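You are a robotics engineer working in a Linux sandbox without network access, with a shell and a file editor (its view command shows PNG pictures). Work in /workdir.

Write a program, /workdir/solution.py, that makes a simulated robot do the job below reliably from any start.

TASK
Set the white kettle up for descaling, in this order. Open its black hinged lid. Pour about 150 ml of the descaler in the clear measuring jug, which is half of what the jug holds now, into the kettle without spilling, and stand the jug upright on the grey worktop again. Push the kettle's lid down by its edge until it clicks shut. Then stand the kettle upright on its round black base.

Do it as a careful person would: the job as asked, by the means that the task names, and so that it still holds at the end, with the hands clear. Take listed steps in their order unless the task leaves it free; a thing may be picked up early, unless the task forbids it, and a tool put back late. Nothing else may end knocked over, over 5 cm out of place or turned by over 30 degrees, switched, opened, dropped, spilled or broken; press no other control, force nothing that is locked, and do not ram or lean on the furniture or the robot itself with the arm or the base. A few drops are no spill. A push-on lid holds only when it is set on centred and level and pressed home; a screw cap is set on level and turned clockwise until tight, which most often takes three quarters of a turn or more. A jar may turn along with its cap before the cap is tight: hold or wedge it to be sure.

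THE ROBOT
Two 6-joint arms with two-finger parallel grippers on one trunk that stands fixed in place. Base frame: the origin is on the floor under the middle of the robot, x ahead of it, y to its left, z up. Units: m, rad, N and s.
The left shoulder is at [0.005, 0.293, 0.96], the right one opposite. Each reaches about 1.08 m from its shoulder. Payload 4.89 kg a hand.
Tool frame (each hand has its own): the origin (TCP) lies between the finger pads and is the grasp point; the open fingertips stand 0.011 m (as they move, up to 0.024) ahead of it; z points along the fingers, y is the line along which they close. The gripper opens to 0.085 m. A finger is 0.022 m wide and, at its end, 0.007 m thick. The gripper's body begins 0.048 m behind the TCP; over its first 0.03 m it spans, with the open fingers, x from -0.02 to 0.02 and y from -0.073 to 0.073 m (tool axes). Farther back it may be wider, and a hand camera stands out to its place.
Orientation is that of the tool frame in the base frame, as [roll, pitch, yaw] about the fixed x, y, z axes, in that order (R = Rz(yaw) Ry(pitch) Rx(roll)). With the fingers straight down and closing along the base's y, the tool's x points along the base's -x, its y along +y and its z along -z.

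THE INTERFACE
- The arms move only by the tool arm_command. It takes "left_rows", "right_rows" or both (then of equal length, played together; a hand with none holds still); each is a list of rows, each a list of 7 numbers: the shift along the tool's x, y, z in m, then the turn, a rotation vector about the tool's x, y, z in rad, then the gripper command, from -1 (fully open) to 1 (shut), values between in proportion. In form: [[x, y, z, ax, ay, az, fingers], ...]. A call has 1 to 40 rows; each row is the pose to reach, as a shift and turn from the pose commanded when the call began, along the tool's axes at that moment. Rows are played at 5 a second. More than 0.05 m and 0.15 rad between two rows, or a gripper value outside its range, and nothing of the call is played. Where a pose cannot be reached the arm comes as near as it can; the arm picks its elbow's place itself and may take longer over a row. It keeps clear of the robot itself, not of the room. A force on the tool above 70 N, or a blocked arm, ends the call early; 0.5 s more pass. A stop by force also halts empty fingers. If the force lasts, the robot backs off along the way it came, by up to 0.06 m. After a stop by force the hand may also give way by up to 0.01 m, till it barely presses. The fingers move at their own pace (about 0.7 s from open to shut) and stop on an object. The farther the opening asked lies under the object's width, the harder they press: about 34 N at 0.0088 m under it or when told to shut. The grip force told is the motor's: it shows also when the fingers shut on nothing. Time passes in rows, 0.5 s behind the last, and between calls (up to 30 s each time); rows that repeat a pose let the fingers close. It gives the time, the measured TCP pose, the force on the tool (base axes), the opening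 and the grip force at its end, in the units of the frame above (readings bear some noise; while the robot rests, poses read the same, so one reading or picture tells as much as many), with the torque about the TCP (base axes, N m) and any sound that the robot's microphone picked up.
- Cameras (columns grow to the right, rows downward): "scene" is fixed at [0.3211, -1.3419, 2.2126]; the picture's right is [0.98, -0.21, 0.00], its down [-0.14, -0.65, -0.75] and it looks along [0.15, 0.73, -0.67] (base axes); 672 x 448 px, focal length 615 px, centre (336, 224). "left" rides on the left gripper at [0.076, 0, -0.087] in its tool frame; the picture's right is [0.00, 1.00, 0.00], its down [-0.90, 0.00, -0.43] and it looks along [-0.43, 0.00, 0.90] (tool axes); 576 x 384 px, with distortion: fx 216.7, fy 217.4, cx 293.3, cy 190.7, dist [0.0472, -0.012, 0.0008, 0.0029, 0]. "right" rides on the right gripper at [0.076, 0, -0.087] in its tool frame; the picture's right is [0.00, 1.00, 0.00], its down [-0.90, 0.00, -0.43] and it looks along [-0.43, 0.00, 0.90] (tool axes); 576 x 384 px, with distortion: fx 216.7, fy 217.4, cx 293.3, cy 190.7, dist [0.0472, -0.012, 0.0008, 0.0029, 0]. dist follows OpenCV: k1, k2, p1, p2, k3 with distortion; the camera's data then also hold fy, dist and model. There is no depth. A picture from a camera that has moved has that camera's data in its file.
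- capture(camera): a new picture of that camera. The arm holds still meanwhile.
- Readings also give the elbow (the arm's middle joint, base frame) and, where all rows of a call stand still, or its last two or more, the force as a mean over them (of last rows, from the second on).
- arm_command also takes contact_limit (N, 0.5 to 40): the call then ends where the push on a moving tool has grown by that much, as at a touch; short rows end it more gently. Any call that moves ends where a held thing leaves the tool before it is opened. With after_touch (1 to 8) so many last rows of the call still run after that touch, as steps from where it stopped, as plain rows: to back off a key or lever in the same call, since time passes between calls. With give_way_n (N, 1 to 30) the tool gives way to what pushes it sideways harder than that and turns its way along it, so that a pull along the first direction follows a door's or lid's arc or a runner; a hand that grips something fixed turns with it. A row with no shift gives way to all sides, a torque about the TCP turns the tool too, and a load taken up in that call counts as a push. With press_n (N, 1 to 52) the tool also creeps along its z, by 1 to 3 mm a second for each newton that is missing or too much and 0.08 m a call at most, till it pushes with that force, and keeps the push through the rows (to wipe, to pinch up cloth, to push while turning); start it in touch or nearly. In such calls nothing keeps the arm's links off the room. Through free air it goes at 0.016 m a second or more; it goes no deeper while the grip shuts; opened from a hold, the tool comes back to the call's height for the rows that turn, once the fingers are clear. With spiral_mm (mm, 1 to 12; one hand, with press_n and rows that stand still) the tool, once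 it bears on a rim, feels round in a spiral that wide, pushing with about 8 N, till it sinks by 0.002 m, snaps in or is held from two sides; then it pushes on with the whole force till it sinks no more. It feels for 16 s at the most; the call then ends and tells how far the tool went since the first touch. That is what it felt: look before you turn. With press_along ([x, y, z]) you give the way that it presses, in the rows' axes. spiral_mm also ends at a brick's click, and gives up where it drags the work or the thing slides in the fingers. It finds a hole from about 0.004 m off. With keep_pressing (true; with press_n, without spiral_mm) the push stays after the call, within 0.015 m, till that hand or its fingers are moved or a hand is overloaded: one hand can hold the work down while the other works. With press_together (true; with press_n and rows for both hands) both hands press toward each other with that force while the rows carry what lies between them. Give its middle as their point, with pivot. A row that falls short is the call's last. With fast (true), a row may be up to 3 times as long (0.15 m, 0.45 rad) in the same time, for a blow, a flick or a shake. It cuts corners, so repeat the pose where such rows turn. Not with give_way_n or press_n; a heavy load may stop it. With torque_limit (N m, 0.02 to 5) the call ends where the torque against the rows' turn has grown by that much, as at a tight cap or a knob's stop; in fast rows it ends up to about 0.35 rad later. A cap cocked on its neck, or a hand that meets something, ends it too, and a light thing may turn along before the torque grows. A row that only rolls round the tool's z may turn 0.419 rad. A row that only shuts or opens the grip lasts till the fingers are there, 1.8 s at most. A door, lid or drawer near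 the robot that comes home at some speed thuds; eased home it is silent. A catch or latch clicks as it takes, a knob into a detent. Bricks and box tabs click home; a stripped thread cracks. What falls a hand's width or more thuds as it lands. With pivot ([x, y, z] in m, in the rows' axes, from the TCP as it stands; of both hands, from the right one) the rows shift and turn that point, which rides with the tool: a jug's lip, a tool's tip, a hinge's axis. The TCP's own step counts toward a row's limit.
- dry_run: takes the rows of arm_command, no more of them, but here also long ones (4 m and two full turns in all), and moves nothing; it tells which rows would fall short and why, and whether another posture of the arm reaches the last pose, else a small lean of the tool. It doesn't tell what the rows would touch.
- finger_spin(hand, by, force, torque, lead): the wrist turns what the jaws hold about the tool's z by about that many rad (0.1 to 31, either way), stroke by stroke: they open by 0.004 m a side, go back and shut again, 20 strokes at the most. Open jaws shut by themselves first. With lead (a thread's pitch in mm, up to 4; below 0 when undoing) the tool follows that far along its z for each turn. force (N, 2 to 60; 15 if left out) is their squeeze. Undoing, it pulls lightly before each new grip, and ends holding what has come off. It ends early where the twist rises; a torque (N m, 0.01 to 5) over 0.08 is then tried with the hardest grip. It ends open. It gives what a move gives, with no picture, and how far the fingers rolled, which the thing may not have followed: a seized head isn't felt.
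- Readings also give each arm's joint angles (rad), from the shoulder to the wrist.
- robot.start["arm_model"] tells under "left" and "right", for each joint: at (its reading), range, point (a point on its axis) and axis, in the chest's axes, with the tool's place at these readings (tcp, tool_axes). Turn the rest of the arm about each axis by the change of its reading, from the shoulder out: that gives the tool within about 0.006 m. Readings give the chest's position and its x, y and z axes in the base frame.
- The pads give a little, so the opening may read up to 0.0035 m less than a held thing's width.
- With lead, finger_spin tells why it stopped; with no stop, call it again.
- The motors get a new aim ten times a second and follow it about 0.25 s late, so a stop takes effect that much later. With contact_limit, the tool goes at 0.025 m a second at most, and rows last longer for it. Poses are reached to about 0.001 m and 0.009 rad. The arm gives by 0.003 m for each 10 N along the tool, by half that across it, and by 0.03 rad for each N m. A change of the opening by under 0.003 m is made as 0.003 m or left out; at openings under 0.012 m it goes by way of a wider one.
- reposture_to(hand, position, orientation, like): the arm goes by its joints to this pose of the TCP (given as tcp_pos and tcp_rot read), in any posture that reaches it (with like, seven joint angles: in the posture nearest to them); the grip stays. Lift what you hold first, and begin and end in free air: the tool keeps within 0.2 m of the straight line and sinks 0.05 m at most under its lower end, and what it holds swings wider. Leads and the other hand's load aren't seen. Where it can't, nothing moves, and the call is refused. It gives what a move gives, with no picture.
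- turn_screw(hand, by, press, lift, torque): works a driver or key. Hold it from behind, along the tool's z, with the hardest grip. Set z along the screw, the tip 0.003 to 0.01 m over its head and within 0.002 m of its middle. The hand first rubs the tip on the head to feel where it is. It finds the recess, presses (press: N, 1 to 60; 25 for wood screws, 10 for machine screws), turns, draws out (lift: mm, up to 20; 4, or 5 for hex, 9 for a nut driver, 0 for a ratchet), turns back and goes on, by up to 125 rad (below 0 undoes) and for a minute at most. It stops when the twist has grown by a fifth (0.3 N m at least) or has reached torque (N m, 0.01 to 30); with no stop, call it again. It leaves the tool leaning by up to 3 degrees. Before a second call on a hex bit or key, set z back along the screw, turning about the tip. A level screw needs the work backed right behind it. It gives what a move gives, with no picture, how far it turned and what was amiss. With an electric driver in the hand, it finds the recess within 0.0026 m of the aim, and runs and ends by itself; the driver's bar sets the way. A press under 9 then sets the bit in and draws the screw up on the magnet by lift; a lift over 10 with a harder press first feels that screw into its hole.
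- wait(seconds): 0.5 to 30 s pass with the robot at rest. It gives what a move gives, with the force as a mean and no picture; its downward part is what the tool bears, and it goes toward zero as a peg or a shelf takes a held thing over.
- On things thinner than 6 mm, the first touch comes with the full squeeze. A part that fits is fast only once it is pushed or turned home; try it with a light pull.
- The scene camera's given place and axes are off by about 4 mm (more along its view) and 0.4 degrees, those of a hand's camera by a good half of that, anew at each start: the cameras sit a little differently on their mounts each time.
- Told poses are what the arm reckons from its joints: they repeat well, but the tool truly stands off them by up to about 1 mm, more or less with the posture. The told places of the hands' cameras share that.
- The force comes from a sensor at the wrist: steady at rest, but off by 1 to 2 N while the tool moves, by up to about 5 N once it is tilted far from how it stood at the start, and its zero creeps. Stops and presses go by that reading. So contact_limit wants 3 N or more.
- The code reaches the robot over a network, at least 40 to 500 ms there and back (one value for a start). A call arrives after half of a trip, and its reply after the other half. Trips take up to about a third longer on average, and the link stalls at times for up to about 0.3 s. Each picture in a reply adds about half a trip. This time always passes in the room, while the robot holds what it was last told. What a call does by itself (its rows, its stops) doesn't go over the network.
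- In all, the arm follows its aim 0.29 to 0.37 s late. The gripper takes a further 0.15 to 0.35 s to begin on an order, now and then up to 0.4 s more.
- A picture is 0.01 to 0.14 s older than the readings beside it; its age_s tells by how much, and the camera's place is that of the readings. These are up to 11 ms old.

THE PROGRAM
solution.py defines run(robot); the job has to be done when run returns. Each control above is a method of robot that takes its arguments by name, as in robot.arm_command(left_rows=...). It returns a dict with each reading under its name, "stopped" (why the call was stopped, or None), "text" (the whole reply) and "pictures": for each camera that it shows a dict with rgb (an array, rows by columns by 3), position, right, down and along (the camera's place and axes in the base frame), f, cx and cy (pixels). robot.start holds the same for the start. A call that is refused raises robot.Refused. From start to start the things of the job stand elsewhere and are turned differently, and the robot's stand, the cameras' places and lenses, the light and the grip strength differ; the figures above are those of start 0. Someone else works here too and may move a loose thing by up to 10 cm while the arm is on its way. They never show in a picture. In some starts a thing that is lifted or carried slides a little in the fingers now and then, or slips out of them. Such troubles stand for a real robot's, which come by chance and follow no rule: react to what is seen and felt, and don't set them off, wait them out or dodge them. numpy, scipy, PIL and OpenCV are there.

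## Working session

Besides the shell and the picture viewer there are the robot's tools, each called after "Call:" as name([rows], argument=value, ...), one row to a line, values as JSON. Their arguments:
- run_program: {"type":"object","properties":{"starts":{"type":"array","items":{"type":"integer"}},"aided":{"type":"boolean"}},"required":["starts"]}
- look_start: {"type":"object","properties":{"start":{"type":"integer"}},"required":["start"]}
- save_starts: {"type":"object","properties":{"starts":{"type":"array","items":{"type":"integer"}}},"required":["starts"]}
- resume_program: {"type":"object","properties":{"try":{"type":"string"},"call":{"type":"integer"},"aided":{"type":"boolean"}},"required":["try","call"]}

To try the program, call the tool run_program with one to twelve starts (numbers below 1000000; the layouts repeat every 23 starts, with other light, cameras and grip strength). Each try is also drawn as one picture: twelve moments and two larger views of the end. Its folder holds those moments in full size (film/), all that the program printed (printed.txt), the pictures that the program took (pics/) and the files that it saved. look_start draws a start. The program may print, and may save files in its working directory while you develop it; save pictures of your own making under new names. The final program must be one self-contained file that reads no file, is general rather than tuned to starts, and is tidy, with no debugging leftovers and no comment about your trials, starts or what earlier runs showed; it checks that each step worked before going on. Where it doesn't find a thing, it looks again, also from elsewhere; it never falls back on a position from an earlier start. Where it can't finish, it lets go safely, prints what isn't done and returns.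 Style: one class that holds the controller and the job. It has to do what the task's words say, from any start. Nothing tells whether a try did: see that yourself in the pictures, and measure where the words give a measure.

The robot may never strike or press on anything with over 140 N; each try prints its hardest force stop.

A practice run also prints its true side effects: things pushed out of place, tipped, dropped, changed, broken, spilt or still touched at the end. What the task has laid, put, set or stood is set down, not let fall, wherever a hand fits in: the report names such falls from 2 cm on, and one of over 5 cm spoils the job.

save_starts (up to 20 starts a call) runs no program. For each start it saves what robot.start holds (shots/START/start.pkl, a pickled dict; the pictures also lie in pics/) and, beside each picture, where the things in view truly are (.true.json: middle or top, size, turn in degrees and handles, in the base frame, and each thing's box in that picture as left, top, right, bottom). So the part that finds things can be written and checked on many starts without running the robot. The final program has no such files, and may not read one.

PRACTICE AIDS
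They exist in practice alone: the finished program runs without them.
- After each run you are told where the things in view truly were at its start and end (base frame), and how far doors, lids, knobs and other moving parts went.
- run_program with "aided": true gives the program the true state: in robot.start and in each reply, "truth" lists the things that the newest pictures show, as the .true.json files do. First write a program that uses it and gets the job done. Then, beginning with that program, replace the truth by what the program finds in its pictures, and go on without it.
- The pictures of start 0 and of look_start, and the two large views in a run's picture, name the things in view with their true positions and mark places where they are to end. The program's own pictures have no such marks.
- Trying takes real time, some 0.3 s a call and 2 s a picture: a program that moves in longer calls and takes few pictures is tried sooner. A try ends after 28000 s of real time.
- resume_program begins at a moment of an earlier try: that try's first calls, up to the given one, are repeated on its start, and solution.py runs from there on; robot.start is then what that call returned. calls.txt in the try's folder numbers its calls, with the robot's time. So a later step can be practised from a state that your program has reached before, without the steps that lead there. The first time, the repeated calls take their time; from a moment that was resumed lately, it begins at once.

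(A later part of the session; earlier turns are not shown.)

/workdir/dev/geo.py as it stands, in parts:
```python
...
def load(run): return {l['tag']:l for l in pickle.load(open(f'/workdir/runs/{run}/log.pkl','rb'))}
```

View /workdir/dev/o.png

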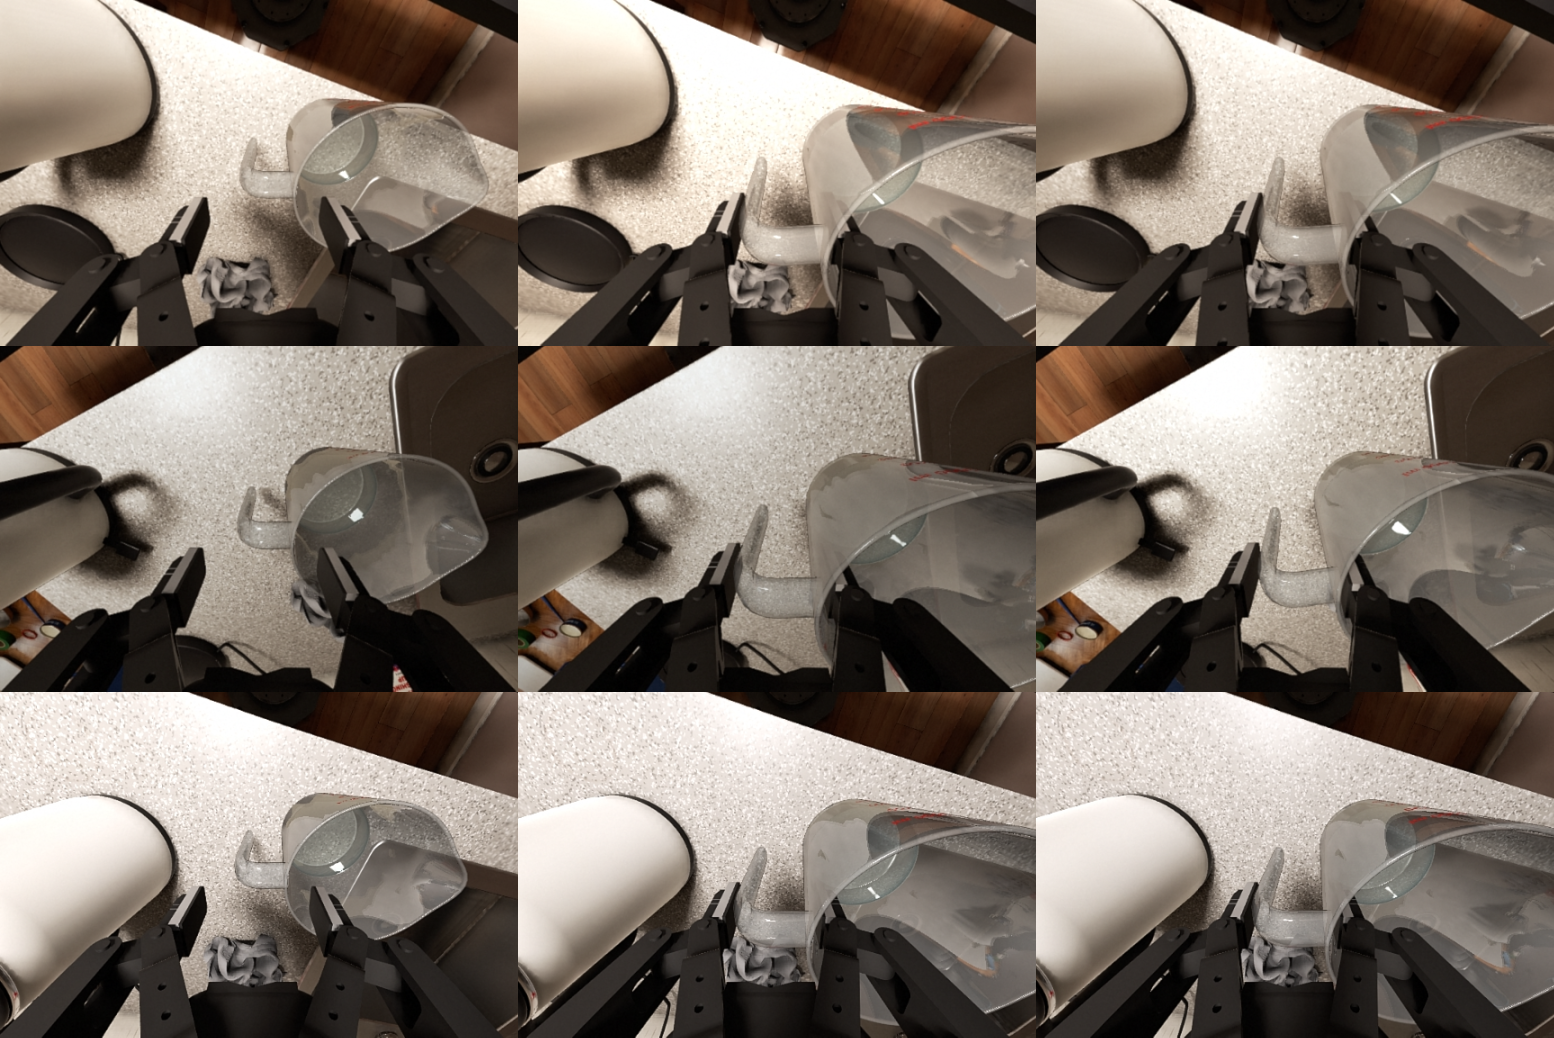

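```bash
mkdir -p /workdir/src; cd /workdir; cat > src/a_head.py <<'E'
"""Set the kettle up for descaling: open its lid, pour in descaler, shut the lid, stand it on its base.

Poses are 4 x 4 matrices in the base frame. A thing's own frame has its origin under its axis,
z up and x toward its handle.
"""
import itertools

import cv2
import numpy as np
from scipy.spatial.transform import Rotation

X, Y, Z = np.eye(3)
DEG = np.pi / 180
HANDS = ("right", "left")
SIDE = {"left": 1, "right": -1}
OTHER = {"left": "right", "right": "left"}
FULL_GAP = 0.0853
UPPER_ARM, FOREARM, WRIST_OFFSET, WRIST_LINK, HAND_LENGTH = 0.425, 0.392, 0.134, 0.1, 0.242

WORKTOP_Z = 0.91
WORKTOP_DEPTH, WORKTOP_WIDTH = 0.596, 0.572
HINGE = np.array([0.0585, 0.0, 0.199])
KNOB = np.array([-0.016, 0.0, 0.2235])
LID_OPEN = 82 * DEG
KETTLE_BAR = 0.1215
JUG_LIP = np.array([-0.072, 0.0, 0.145])
BASE_SEAT = 0.017

inv = np.linalg.inv


def unit(v):
    return v / np.linalg.norm(v, axis=-1, keepdims=True)


def dot(a, b):
    return np.sum(a * b, axis=-1)


def wrap(angle):
    return (angle + np.pi) % (2 * np.pi) - np.pi


def heading(angle):
    return np.stack([np.cos(angle), np.sin(angle), np.zeros_like(angle)], -1)


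def pose(position, rotation=np.eye(3)):
    result = np.eye(4)
    result[:3, :3], result[:3, 3] = rotation, position
    return result


def frame(position, z, x):
    """The pose whose z axis is z and whose x axis lies as near to x as it can."""
    z = unit(z)
    x = unit(x - z * (x @ z))
    return pose(position, np.stack([x, np.cross(z, x), z], 1))


def turn(axis, angle, about=np.zeros(3)):
    rotation = Rotation.from_rotvec(axis * angle).as_matrix()
    return pose(about - rotation @ about, rotation)


def standing(x, y, yaw, height=0.0):
    return pose([x, y, WORKTOP_Z + height]) @ turn(Z, yaw)


def yaw_of(place):
    return np.arctan2(place[1, 0], place[0, 0])


def tilt_of(place):
    return np.arccos(np.clip(place[2, 2], -1, 1))


def moved(place, points):
    return points @ np.swapaxes(place[..., :3, :3], -1, -2) + place[..., None, :3, 3]


def apart(a, b):
    """Distance and angle between two poses."""
    return np.linalg.norm(a[:3, 3] - b[:3, 3]), Rotation.from_matrix(a[:3, :3].T @ b[:3, :3]).magnitude()


def through(places, step=0.03, angle=0.12):
    """Poses along straight lines through the given ones, at most step and angle apart."""
    result = [places[0]]
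    for a, b in zip(places, places[1:]):
        spin = Rotation.from_matrix(a[:3, :3].T @ b[:3, :3]).as_rotvec()
        shift = b[:3, 3] - a[:3, 3]
        count = max(1, int(np.ceil(max(np.linalg.norm(shift) / step, np.linalg.norm(spin) / angle))))
        shares = np.arange(1, count + 1)[:, None] / count
        for share, rotation in zip(shares, Rotation.from_rotvec(shares * spin).as_matrix()):
            result.append(pose(a[:3, 3] + share * shift, a[:3, :3] @ rotation))
    return np.array(result)


def ring(radius, height, count, start=0.0, stop=2 * np.pi):
    angles = start + (stop - start) * (np.arange(count) + 0.5) / count
    return heading(angles) * radius + height * Z


E
cat > src/b_arm.py <<'E'
class KettleJob:
    """The two-arm controller and the job that it does."""

    def __init__(self, robot):
        self.robot = robot
        self.readings = dict(robot.start)
        self.aim = {hand: self.tool(hand) for hand in HANDS}
        self.fingers = {hand: -1.0 for hand in HANDS}
        self.heard = ""
        self.corner = None
        self.place = {}
        self.lid = 0.0
        self.load = {}

    # ---- Arm geometry ----

    @staticmethod
    def inverse(hand, tools):
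        """Joint angles (elbow up, hand under the wrist) for tool poses; NaN where out of reach."""
        side = SIDE[hand]
        along, across = tools[:, :3, 2], tools[:, :3, 0]
        wrist = tools[:, :3, 3] - HAND_LENGTH * along - [0.06, side * 0.42, 0.96]
        with np.errstate(invalid="ignore", divide="ignore"):
            swing = np.arctan2(wrist[:, 1], wrist[:, 0]) + side * np.arcsin(WRIST_OFFSET / np.hypot(*wrist[:, :2].T))
            out = heading(swing)
            inward = -side * np.cross(Z, out)
            yaw = np.arccos(np.clip(dot(inward, along), -1, 1))
            normal = (inward * np.cos(yaw)[:, None] - along) / np.sin(yaw)[:, None]
            pitch = np.arctan2(dot(normal, out), normal[:, 2])
            link = out * np.cos(pitch)[:, None] - np.sin(pitch)[:, None] * Z
            reach, rise = dot(wrist - WRIST_LINK * link, out), (wrist - WRIST_LINK * link)[:, 2]
            elbow = np.arccos((reach ** 2 + rise ** 2 - UPPER_ARM ** 2 - FOREARM ** 2) / (2 * UPPER_ARM * FOREARM))
            lift = np.arctan2(reach, rise) - np.arctan2(FOREARM * np.sin(elbow), UPPER_ARM + FOREARM * np.cos(elbow))
            bend = wrap(lift + elbow - pitch - 1.8) + 1.8
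            roll = np.arctan2(side * dot(np.cross(link, across), along), -dot(link, across))
        return np.stack([-side * swing, lift, elbow, bend, yaw, roll], 1)

    @staticmethod
    def forward(hand, joints):
        """Tool poses, and the centres and radii of balls that cover the arm, for joint angles."""
        side = SIDE[hand]
        _, lift, elbow, bend, yaw, roll = joints.T[:, :, None]
        out = heading(-side * joints[:, 0])
        inward = -side * np.cross(Z, out)
        root = np.array([0.06, side * 0.42, 0.96]) + 0 * out
        middle = root + UPPER_ARM * (out * np.sin(lift) + Z * np.cos(lift))
        first = middle + FOREARM * (out * np.sin(lift + elbow) + Z * np.cos(lift + elbow))
        pitch = lift + elbow - bend
        link, normal = out * np.cos(pitch) - Z * np.sin(pitch), out * np.sin(pitch) + Z * np.cos(pitch)
        second = first + WRIST_OFFSET * inward
        wrist = second + WRIST_LINK * link
        along = inward * np.cos(yaw) - normal * np.sin(yaw)
        across = side * np.cross(along, link) * np.sin(roll) - link * np.cos(roll)
        tools = np.tile(np.eye(4), (len(joints), 1, 1))
        tools[:, :3] = np.stack([across, np.cross(along, across), along, wrist + HAND_LENGTH * along], 2)
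        balls = [(root + (middle - root) * k / 5 + 0.138 * inward, 0.068) for k in range(6)] + [(middle, 0.068)]
        balls += [(middle + (first - middle) * k / 7, 0.05) for k in range(1, 8)]
        balls += [(centre, 0.052) for centre in (first + 0.06 * inward, second - 0.02 * link, second + 0.04 * link,
                                                 wrist - 0.02 * along, wrist + 0.03 * along, wrist + 0.075 * along)]
        return tools, np.stack([centre for centre, _ in balls], 1), np.array([radius for _, radius in balls])

    @staticmethod
    def hand_balls(gap):
        """Balls (x, y, z, radius) that cover the gripper and its camera; the first six are the fingers'."""
        fingers = [(0, gap / 2 + 0.005, 0.007, 0.012), (0, gap / 2 + 0.008, -0.012, 0.013),
                   (0, gap / 2 + 0.017, -0.035, 0.019), (0, 0.05, -0.075, 0.025), (0.08, 0.018, -0.102, 0.028)]
        pairs = [(x, sign * y, z, radius) for x, y, z, radius in fingers for sign in (1, -1)]
        return np.array(pairs + [(0, 0, -0.088, 0.04), (0, 0, -0.125, 0.042), (0.05, 0, -0.13, 0.025),
                                 (-0.045, 0, -0.13, 0.02)])

    # ---- Clearance ----

    def columns(self, name):
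        """Upright cylinders (x, y, radius, bottom, top) that cover a standing thing."""
        parts = {
            "kettle": [(0, 0, 0.078, 0, 0.07), (0, 0, 0.072, 0.07, 0.13), (0, 0, 0.066, 0.13, 0.209),
                       (-0.016, 0, 0.012, 0.2, 0.228), (-0.063, 0, 0.02, 0.16, 0.2), (0.121, 0, 0.015, 0.035, 0.19),
                       (0.097, 0, 0.015, 0.035, 0.192), (0.075, 0, 0.015, 0.035, 0.192), (0.05, -0.092, 0.02, 0, 0.032)],
            "jug": [(0, 0, 0.061, 0, 0.146), (-0.054, 0, 0.019, 0.11, 0.146), (0.072, 0, 0.014, 0.12, 0.144),
                    (0.091, 0, 0.014, 0.035, 0.144)],
            "base": [(0, 0, 0.09, 0, 0.023)]}[name]
        if name == "kettle" and self.lid > 0.5:
            parts += [(0.052, 0.018 * k, 0.016, 0.2, 0.303 - 0.003 * k * k) for k in range(-3, 4)]
            parts += [(0.068, 0, 0.014, 0.26, 0.29)]
        parts, place = np.array(parts), self.place[name]
        centres = moved(place, parts[:, :3] * [1, 1, 0])
        return np.column_stack([centres[:, :2], parts[:, 2], parts[:, 3:] + place[2, 3]])

    @staticmethod
    def hull(name):
        """Points on the outside of a thing, in its own frame."""
        if name == "jug":
            return np.vstack([ring(0.05 + 0.069 * z, z, 14) for z in (0, 0.05, 0.1, 0.145)]
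                             + [JUG_LIP, (0.102, 0, 0.035), (0.102, 0, 0.09), (0.102, 0, 0.14)])
        return np.vstack([ring(0.078 - 0.092 * z, z, 16) for z in (0, 0.06, 0.13, 0.2)]
                         + [(-0.081, 0, 0.196), (0.06, -0.11, 0.015), (0.135, 0, 0.05), (0.135, 0, 0.11), (0.135, 0, 0.17)])

    def room_distance(self, points, worktop=True):
        """Distance of points from the furniture and what stands about, placed from the worktop's near right corner."""
        x, y = self.corner
        wall = x + WORKTOP_DEPTH
        boxes = [(wall, -2, 0, 2, 2, 3), (wall - 0.23, -2, 1.41, 2, y + 0.06, 3), (wall - 0.2, -2, 0, 2, y, 1.1),
                 (wall - 0.28, y + 0.75, 0, 2, 2, 1.25), (wall - 0.045, -2, 1.0, 2, 2, 1.13), (-1, -0.15, 0, 0.1, 0.15, 1.0)]
        boxes = np.array(boxes + [(0.22, -2, 0, 2, 2, WORKTOP_Z)] * worktop)
        outside = np.maximum(boxes[:, :3] - points[..., None, :], points[..., None, :] - boxes[:, 3:])
        distance = (np.linalg.norm(np.maximum(outside, 0), axis=-1) + np.minimum(outside.max(-1), 0)).min(-1)
        clutter = np.array([(x + 0.372, y + 0.482, 0.08, 0, 0.98), (x + 0.54, y + 0.526, 0.04, 0, 1.14)])
        return np.minimum(distance, self.column_distance(points, clutter))

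    @staticmethod
    def column_distance(points, columns):
        x, y, z = (points[..., k, None] for k in range(3))
        wide = np.hypot(x - columns[:, 0], y - columns[:, 1]) - columns[:, 2]
        high = np.maximum(columns[:, 3] - z, z - columns[:, 4])
        return (np.hypot(np.maximum(wide, 0), np.maximum(high, 0)) + np.minimum(np.maximum(wide, high), 0)).min(-1)

    def arm_balls(self, hand, joints, gap):
        """Tool poses, and the centres and radii of the balls of the arm followed by those of its hand."""
        tools, centres, radii = self.forward(hand, joints)
        balls = self.hand_balls(gap)
        return tools, np.concatenate([centres, moved(tools, balls[:, :3])], 1), np.append(radii, balls[:, 3])

    def clearance(self, hand, joints, gap=FULL_GAP, near=None, load=None, alone=False):
        """The least room around an arm at these joint angles.

        The gripper and its load may come close to the thing named by near. With alone, the other
        arm is taken to be out of the way.
        """
        tools, centres, radii = self.arm_balls(hand, joints, gap)
        room = [self.room_distance(centres[:, 4:]) - radii[4:]]
        carried = {name for name, _ in self.load.values()} | {load[0] if load else None}
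        points = moved(tools @ load[1], self.hull(load[0])) if load else None
        for name in set(self.place) - carried:
            free = self.column_distance(centres, self.columns(name)) - radii
            room.append(free[:, :20] if name == near else free)
            if load and name != near:
                room.append(self.column_distance(points, self.columns(name)))
        if load:
            room.append(self.room_distance(points, worktop=False))
        spread = np.linalg.norm(centres[:, 20:, None] - centres[:, None, :13], axis=-1)
        room.append(spread - radii[20:, None] - radii[:13])
        if not alone:
            others, sizes = self.occupied(OTHER[hand])
            room.append(np.linalg.norm(centres[:, :, None] - others, axis=-1) - radii[:, None] - sizes - 0.02)
        return min(free.min() for free in room)

    def occupied(self, hand):
        """Balls that cover an arm as it stands, with its load."""
        _, centres, radii = self.arm_balls(hand, self.joints(hand)[None], FULL_GAP)
        if hand not in self.load:
            return centres[0], radii
        name, grip = self.load[hand]
        points = moved(self.tool(hand) @ grip, self.hull(name))
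        return np.vstack([centres[0], points]), np.append(radii, np.full(len(points), 0.02))

    @staticmethod
    def slack(joints):
        """How far (rad) a run of joint angles keeps from the joints' ends and from awkward postures."""
        if not np.isfinite(joints).all() or np.abs(np.diff(joints, axis=0)).max(initial=0) > 0.6:
            return -1.0
        low, high = np.array([[-1.6, -1.3, 0.25, -1.0, 0.3, -3.0], [1.6, 1.8, 2.75, 4.6, 2.8, 3.0]])
        return min((joints - low).min(), (high - joints).min())

    def ease(self, hand, *legs, alone=True):
        """A score for a motion given as legs (poses, clearance options); below zero where it can't be made."""
        runs = [self.inverse(hand, poses) for poses, _ in legs]
        slack = self.slack(np.vstack(runs))
        if slack < 0:
            return -1.0
        room = min(self.clearance(hand, joints, alone=alone, **options) for joints, (_, options) in zip(runs, legs))
        return -1.0 if room < 0.004 else min(room / 0.03, 1) + min(slack / 0.35, 1)

E
cat > src/d_plan.py <<'E'
    # ---- Plans ----

    @staticmethod
    def knob_poses(kettle, flip, lean, lid):
        """Poses to come in on the lid's knob, to swing it open about the hinge, and to draw back."""
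        grip = pose(0.002 * Z) @ turn(Y, lean, KNOB) @ frame(KNOB + 0.011 * Z, -Z, flip * X)
        swing = np.array([kettle @ turn(Y, angle, HINGE) @ grip for angle in np.linspace(lid, LID_OPEN - DEG, 24)])
        back = pose(-0.075 * Z)
        return through([swing[0] @ back, swing[0]], 0.015), swing, through([swing[-1], swing[-1] @ back], 0.015)

    def plan_opening(self):
        """The hand, wrist flip and lean with which the lid is best opened."""
        def score(choice):
            hand, flip, lean = choice
            poses = np.vstack(self.knob_poses(self.place["kettle"], flip, lean, 0.0))
            ease = self.ease(hand, (poses, dict(gap=0.06, near="kettle")))
            return ease if ease < 0 else ease + 1 - abs(lean + 20 * DEG)
        return self.best(itertools.product(HANDS, (-1, 1), np.array([-20, -10, -30, -40]) * DEG), score)

    @staticmethod
    def push_poses(kettle, flip):
        """Poses to come behind the open lid's edge, either side of the knob, and to follow the edge down."""
        def at(angle):
            edge = HINGE + turn(Y, angle)[:3, :3] @ [-0.094, 0, 0.005]
            tool = turn(Y, 0.3 * angle - 15 * DEG) @ frame(np.zeros(3), -Z, flip * X)
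            return kettle @ pose(edge + 0.011 * flip * tool[:3, 0] - 0.02 * tool[:3, 2]) @ tool
        arc = np.array([at(angle) for angle in np.linspace(LID_OPEN, 7 * DEG, 20)])
        behind = pose(0.02 * kettle[:3, 0]) @ arc[0]
        return through([pose(0.06 * Z) @ behind, behind, arc[0]], 0.015), arc, through([arc[-1], at(-5 * DEG)], 0.004)

    def plan_shutting(self):
        """The hand and wrist flip with which the lid is best pushed shut."""
        def score(choice):
            poses = np.vstack(self.push_poses(self.place["kettle"], choice[1]))
            return self.ease(choice[0], (poses, dict(gap=0.04, near="kettle")))
        return self.best(itertools.product(HANDS, (-1, 1)), score)

    @staticmethod
    def jug_grip(flip):
        """The tool in the jug's frame: one finger inside the back wall, the other outside the handle."""
        return frame(np.array([0.08, 0, 0.12]), -Z, flip * Y)

    def pouring(self, side, tilt):
        """The jug's pose at a tilt, pouring into the kettle from the given compass side."""
        reach = np.interp(tilt / DEG, [0, 42], [0.115, 0.015])
        height = np.interp(tilt / DEG, [42, 68], [0.255, 0.23])
        x, y = self.place["kettle"][:2, 3]
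        return standing(x, y, side) @ pose([reach, 0, height]) @ turn(Y, -tilt) @ pose(-JUG_LIP)

    def round_kettle(self, start, goal, bulge, extra_turn):
        """Upright poses of a carried thing from start to goal, on a curve round the kettle."""
        centre = self.place["kettle"][:3, 3] * [1, 1, 0]
        (a, b), share = (start[:3, 3] - centre, goal[:3, 3] - centre), np.linspace(0, 1, 9)
        bearing = np.arctan2(a[1], a[0])
        bearings = bearing + share * wrap(np.arctan2(b[1], b[0]) - bearing)
        radii = np.hypot(*a[:2]) * (1 - share) + np.hypot(*b[:2]) * share + bulge * np.sin(np.pi * share)
        points = centre + heading(bearings) * radii[:, None] + np.outer(a[2] * (1 - share) + b[2] * share, Z)
        yaws = yaw_of(start) + share * (wrap(yaw_of(goal) - yaw_of(start)) + extra_turn)
        return np.array([pose(point) @ turn(Z, yaw) for point, yaw in zip(points, yaws)])

    def plan_jug_carry(self, hand, grip, start, goal):
        """Score and poses of the jug for the easiest carry between two poses in the air."""
        long_way = -2 * np.pi * np.sign(wrap(yaw_of(goal) - yaw_of(start)))
        options = []
        for extra_turn, bulge in itertools.product((0, long_way), (0, 0.05, 0.1)):
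            path = self.round_kettle(start, goal, bulge, extra_turn)
            ease = self.ease(hand, (through(path @ grip, 0.05, 0.2), dict(gap=0.05, load=("jug", inv(grip)))))
            options.append((ease if ease < 0 else max(0.0, ease - bulge - 0.05 * abs(extra_turn)), path))
            if ease > 1.8:
                break
        return max(options, key=lambda option: option[0])

    def jug_reach(self, hand, grip, jug):
        """Score for coming down on the jug and lifting it."""
        poses = through([jug @ grip, pose(0.11 * Z) @ jug @ grip])
        return self.ease(hand, (poses, dict(gap=0.07, near="jug")))

    def plan_pouring(self, jug, takers=None):
        """The hand, its grip on the jug and the side of the kettle from which it is best poured."""
        spout = yaw_of(self.place["kettle"]) + np.pi
        takers = takers or [(hand, self.jug_grip(flip)) for hand in HANDS for flip in (1, -1)]
        options = []
        for hand, grip in takers:
            reach = self.jug_reach(hand, grip, jug)
            for side in spout + np.arange(-105, 106, 15) * DEG if reach >= 0 else ():
                poses = np.array([self.pouring(side, tilt) @ grip for tilt in np.linspace(0, 78 * DEG, 12)])
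                ease = self.ease(hand, (poses, dict(gap=0.05, near="kettle", load=("jug", inv(grip)))))
                if ease >= 0:
                    way = np.linalg.norm(self.pouring(side, 0)[:2, 3] - jug[:2, 3])
                    options.append((min(reach, ease), way + 0.1 * abs(side - spout), (hand, grip, side)))
        best, found = -np.inf, None
        for ease, cost, (hand, grip, side) in sorted(options, key=lambda option: option[1] - option[0]):
            if ease - cost > best:
                carry, _ = self.plan_jug_carry(hand, grip, pose(0.11 * Z) @ jug, self.pouring(side, 0))
                if carry >= 0 and min(ease, carry) - cost > best:
                    best, found = min(ease, carry) - cost, (hand, grip, side)
        return found

    @staticmethod
    def kettle_grip(way, flip, slant):
        """The tool in the kettle's frame: jaws rolled across the handle's bar, so that their edges take the weight."""
        along = way * Y * np.cos(slant) - Z * np.sin(slant)
        up = Z * np.cos(slant) + way * Y * np.sin(slant)
        roll = 28 * DEG
        return frame(np.array([KETTLE_BAR, 0, 0.12]) + 0.003 * along, along, flip * (up * np.cos(roll) + X * np.sin(roll)))

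    def kettle_path(self, start, spin):
        """Poses of the kettle from where it is, low over the worktop, to above its base, turned by spin."""
        a, b = start[:2, 3], self.place["base"][:2, 3]
        return np.array([standing(*(a + (b - a) * share), yaw_of(start) + spin * min(1, 1.25 * share), 0.045)
                         for share in np.linspace(0, 1, 11)])

    def plan_kettle(self, kettle, takers=None):
        """The hand, its grip on the kettle and the turn with which the kettle is best carried to its base."""
        takers = takers or [(hand, self.kettle_grip(way, flip, slant), slant) for hand in HANDS for way in (1, -1)
                            for flip in (1, -1) for slant in SLANTS]
        best, found = -np.inf, None
        for hand, grip, slant in takers:
            back = pose(-0.075 * Z)
            reach = self.ease(hand, (through([kettle @ grip @ back, kettle @ grip]), dict(gap=0.064, near="kettle")))
            for spin in sorted(np.arange(-240, 241, 20) * DEG, key=abs):
                cost = 0.15 * abs(spin) + slant
                if reach < 0 or reach - cost <= best:
                    break
                path = self.kettle_path(kettle, spin) @ grip
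                seated = pose((BASE_SEAT - 0.045) * Z) @ path[-1]
                ease = self.ease(hand, (path, dict(gap=0.045, near="base", load=("kettle", inv(grip)))),
                                 (through([seated, seated @ back]), dict(gap=0.064, near="kettle")))
                if ease >= 0 and min(reach, ease) - cost > best:
                    best, found = min(reach, ease) - cost, (hand, grip, spin)
        return found

    @staticmethod
    def best(choices, score):
        """The choice with the highest score, or None where none can be made."""
        value, choice = max(((score(choice), choice) for choice in choices), key=lambda pair: pair[0])
        return choice if value >= 0 else None

E
cat > dev/cover.py <<'E'
import sys,json,pickle,time,numpy as np
src=''.join(open(f'/workdir/src/{n}.py').read() for n in('a_head','b_arm','d_plan'))+'''
    def tool(self,h): return np.eye(4)
'''
exec(src)
def truth(s):
    T={}
    for c in ['left','right','scene']:
        for t in json.load(open(f'/workdir/shots/{s}/pics/000_{c}.true.json'))['things']: T[t['name']]={**T.get(t['name'],{}),**t}
    ky=T['kettle']['yaw']*DEG;kp=np.array(T['kettle lid']['pivot'])-0.0585*heading(ky)
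    jy=T['measuring jug']['yaw']*DEG;jp=np.array(T['measuring jug']['centre'])-0.0145*heading(jy)
    b=T['kettle base']['top'];w=T['sink unit worktop']['top']
    return dict(kettle=standing(*kp[:2],ky),jug=standing(*jp[:2],jy),base=standing(*b[:2],0)),(w[0]-0.298,w[1]-0.286)
class R: start={}
if __name__=='__main__':
  for s in range(23):
    j=KettleJob(R);j.place,j.corner=truth(s);t=time.time()
    o=j.plan_opening();j.lid=1.4;p=j.plan_pouring(j.place['jug']);sh=j.plan_shutting();j.lid=0
    ks=[]
    for sl in(20,30,40):
        SLANTS=[sl*DEG];k=j.plan_kettle(j.place['kettle']);ks.append(k and '%s%+d%+d %4d'%(k[0][0],np.sign(k[1][1,2]),np.sign(k[1][2,0]),k[2]/DEG))
    print(s,'ky %4d jy %4d'%(yaw_of(j.place['kettle'])/DEG,yaw_of(j.place['jug'])/DEG),'open',o and(o[0][0],o[1],round(o[2]/DEG)),'pour',p and(p[0][0],round(wrap(p[2])/DEG)),'shut',sh and sh[0][0],'K',ks,'%.1fs'%(time.time()-t))
E
python3 dev/cover.py
```

```text
0 ky  -73 jy   87 open ('r', -1, -20) pour None shut r K ['r+1-1    0', 'r+1-1    0', 'r+1-1    0'] 0.2s
1 ky  -22 jy  -71 open None pour ('r', 173) shut r K ['l-1-1   80', 'l-1-1   59', 'r-1-1   59'] 0.4s
2 ky   95 jy -113 open ('r', 1, -30) pour ('r', 20) shut r K ['l+1+1   59', 'r-1-1   59', 'l-1+1    0'] 0.4s
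3 ky -106 jy  -89 open ('r', -1, -30) pour ('r', 134) shut r K [None, None, None] 0.5s
4 ky    9 jy    3 open None pour ('l', -141) shut r K [None, None, None] 0.3s
5 ky -171 jy  109 open ('r', 1, -20) pour ('r', 39) shut r K [None, None, None] 0.3s
6 ky    5 jy  -75 open None pour ('r', 125) shut None K [None, None, None] 0.4s
7 ky   99 jy  116 open ('r', 1, -20) pour ('l', -141) shut r K [None, None, None] 0.5s
8 ky -147 jy   96 open ('r', 1, -20) pour ('r', 63) shut r K ['r+1-1  -20', 'r+1-1  -20', 'r+1-1  -20'] 0.5s
9 ky  -83 jy  -76 open ('r', -1, -30) pour ('r', 67) shut r K [None, None, None] 0.6s
10 ky   58 jy  159 open ('l', -1, -10) pour ('r', 133) shut r K [None, None, 'l-1-1    0'] 0.4s
11 ky  -33 jy   99 open None pour None shut r K [None, None, None] 0.5s
12 ky  172 jy  154 open ('r', -1, -20) pour None shut r K [None, None, None] 0.6s
13 ky   -1 jy  -23 open None pour ('l', -151) shut r K [None, None, None] 0.5s
14 ky -133 jy -147 open ('r', 1, -30) pour ('r', 62) shut r K ['r-1+1  -40', 'r-1+1  -40', 'r+1-1  -40'] 0.4s
15 ky -113 jy  -72 open ('r', -1, -30) pour ('r', 67) shut r K [None, 'r-1+1  -59', 'r-1+1  -59'] 0.5s
16 ky   97 jy  -86 open ('r', 1, -30) pour None shut r K [None, None, None] 0.2s
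17 ky  118 jy   86 open ('r', 1, -30) pour ('r', 43) shut r K [None, 'r-1+1   80', 'r-1+1   80'] 0.5s
18 ky   -4 jy  142 open None pour ('r', 131) shut r K [None, 'l-1-1   59', 'l-1-1   59'] 0.5s
19 ky -121 jy   56 open ('r', -1, -30) pour ('r', 44) shut r K [None, 'r-1+1  -59', 'l+1-1  -40'] 0.6s
20 ky  -81 jy  -96 open ('r', -1, -30) pour ('r', 129) shut r K [None, 'r+1-1  -80', 'r+1-1  -80'] 0.5s
21 ky  -45 jy   92 open None pour ('r', 135) shut r K [None, None, None] 0.6s
22 ky   62 jy  151 open ('l', -1, -10) pour ('l', -133) shut l K [None, 'r+1-1 -100', 'l-1-1  -20'] 0.4s
```

```bash
cd /workdir; cat > dev/diag.py <<'E'
from cover import *
from collections import Counter
np.set_printoptions(precision=2,suppress=True,linewidth=200)
class D(KettleJob):
    why=Counter()
    def ease(s,hand,*legs,alone=True):
        e=KettleJob.ease(s,hand,*legs,alone=alone)
        if e<0:
            runs=[s.inverse(hand,p) for p,_ in legs];J=np.vstack(runs)
            if not np.isfinite(J).all(): w='reach'
            elif np.abs(np.diff(J,axis=0)).max()>0.6: w='jump%d'%np.abs(np.diff(J,axis=0)).max(0).argmax()
            elif s.slack(J)<0:
                low, high = np.array([[-1.6, -1.3, 0.25, -1.0, 0.3, -3.0], [1.6, 1.8, 2.75, 4.6, 2.8, 3.0]]);w='lim%d'%np.minimum(J-low,high-J).min(0).argmin()
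            else:
                w=''
                for J,(_,o) in zip(runs,legs):
                    tools,c,r=s.arm_balls(hand,J,o['gap']);d=(s.room_distance(c)-r).min(0);d[:4]=1
                    if d.min()<0.004: w+='room%d '%d.argmin()
                    ld=o.get('load')
                    for n in s.place:
                        if ld and n==ld[0]: continue
                        d=(s.column_distance(c,s.columns(n))-r).min(0)
                        if n==o.get('near'): d=d[:20]
                        if d.min()<0.004: w+='%s%d '%(n,d.argmin())
                        if ld and n!=o.get('near') and s.column_distance(moved(tools@ld[1],s.hull(ld[0])),s.columns(n)).min()<0.004: w+='load-'+n+' '
                    if ld and s.room_distance(moved(tools@ld[1],s.hull(ld[0])),False).min()<0.004: w+='load-room '
                w=w or 'self'
            s.why[hand[0]+str(len(legs))+':'+w]+=1
        else: s.why[hand[0]+str(len(legs))+':ok']+=1
        return e
if __name__=='__main__':
  import cover
  q=np.array([[0.3,0.2,1.2,1.5,1.2,0.7]])
  for h in HANDS: print(KettleJob.inverse(h,KettleJob.forward(h,q)[0]))
  for s,what in[(1,'o'),(6,'o'),(6,'s'),(0,'p'),(12,'p'),(16,'p'),(3,'k'),(4,'k'),(5,'k'),(9,'k'),(12,'k')]:
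    j=D(R);j.place,j.corner=truth(s);D.why.clear();cover.SLANTS=[30*DEG]
    if what=='o': j.plan_opening()
    if what=='s': j.lid=1.4;j.plan_shutting()
    if what=='p': j.lid=1.4;j.plan_pouring(j.place['jug'])
    if what=='k': j.plan_kettle(j.place['kettle'])
    print(s,what,dict(D.why))
E
cd dev; python3 diag.py
```

```text
[[0.3 0.2 1.2 1.5 1.2 0.7]]
[[0.3 0.2 1.2 1.5 1.2 0.7]]
1 o {'r1:room14 ': 2, 'r1:lim2': 2, 'r1:room17 ': 4, 'l1:reach': 8}
6 o {'r1:reach': 8, 'l1:reach': 8}
6 s {'r1:reach': 2, 'l1:reach': 2}
0 p {'r1:lim2': 2, 'l1:ok': 1, 'l1:reach': 12, 'l1:lim4': 2, 'l1:self': 1, 'l1:lim5': 1}
12 p {'r1:ok': 3, 'r1:reach': 22, 'r1:jump5': 3, 'r1:lim4': 4, 'r1:room14 ': 2, 'r1:self': 1, 'r1:lim5': 1, 'l1:ok': 2, 'l1:reach': 26, 'l1:lim4': 3, 'l1:jump5': 1, 'r1:room17 ': 2}
16 p {'r1:kettle26 ': 1, 'r1:kettle27 ': 1, 'l1:kettle26 ': 1, 'l1:kettle27 ': 1}
3 k {'r1:ok': 4, 'r2:room24 load-room room24 kettle15 ': 1, 'r2:load-room kettle15 ': 4, 'r2:room26 load-room room26 ': 1, 'r2:lim5': 1, 'r2:load-room ': 3, 'r2:jump5': 11, 'r2:reach': 68, 'r2:room25 load-room room25 kettle15 ': 1, 'r2:room27 load-room room27 ': 2, 'r2:room21 load-room room29 ': 1, 'r2:room23 load-room room27 ': 1, 'r2:room33 load-room room33 ': 1, 'r2:load-room room33 ': 1, 'r2:jump3': 4, 'l1:lim5': 1, 'l1:ok': 1, 'l2:reach': 21, 'l2:jug9 load-room kettle15 jug9 ': 1, 'l2:load-room kettle15 ': 1, 'l2:load-room ': 1, 'l2:jug15 load-room ': 1, 'l1:reach': 2}
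4 k {'r1:ok': 3, 'r2:reach': 51, 'r2:lim2': 2, 'r2:room22 load-room room26 ': 1, 'r2:jump5': 13, 'r2:room23 load-room room27 ': 1, 'r2:room21 load-room room23 ': 1, 'r2:room21 load-room room21 ': 1, 'r2:load-room kettle15 ': 3, 'r2:jump3': 1, 'r2:lim5': 1, 'r1:jug28 ': 1, 'l1:reach': 2, 'l1:jug15 ': 1, 'l1:jug28 ': 1}
5 k {'r1:ok': 3, 'r2:load-room ': 3, 'r2:reach': 48, 'r2:load-room kettle12 ': 2, 'r2:load-room kettle14 ': 4, 'r2:load-room kettle15 ': 5, 'r2:jump3': 7, 'r2:jump5': 5, 'r2:load-room room33 ': 1, 'r1:jump5': 1, 'l1:jug13 ': 2, 'l1:reach': 2}
9 k {'r1:ok': 4, 'r2:room26 load-room room26 ': 1, 'r2:load-room kettle15 ': 6, 'r2:room20 load-room room26 ': 1, 'r2:jump5': 13, 'r2:load-room ': 2, 'r2:reach': 64, 'r2:room27 load-room room27 ': 1, 'r2:room21 load-room room27 ': 1, 'r2:room21 load-room room25 ': 1, 'r2:room23 load-room room27 ': 1, 'r2:load-room room33 ': 2, 'r2:jump3': 7, 'l1:kettle13 ': 2, 'l1:reach': 2}
12 k {'r1:jug33 ': 1, 'r1:lim5': 1, 'r1:ok': 2, 'r2:load-room ': 3, 'r2:load-room room33 ': 1, 'r2:load-room kettle19 ': 2, 'r2:load-room room27 ': 1, 'r2:load-room kettle15 ': 4, 'r2:reach': 32, 'r2:jump5': 2, 'r2:load-room room29 ': 1, 'r2:load-room room28 ': 1, 'r2:lim5': 1, 'r2:load-room kettle14 ': 1, 'r2:room20 load-room room20 kettle10 ': 1, 'l1:jug33 ': 1, 'l1:jug29 ': 1, 'l1:ok': 1, 'l2:reach': 19, 'l2:load-room kettle14 ': 1, 'l2:load-room kettle15 ': 1, 'l2:load-room kettle16 ': 1, 'l2:jug15 load-room jug15 ': 1, 'l2:jump3': 1, 'l2:jump5': 1, 'l1:lim5': 1}
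```

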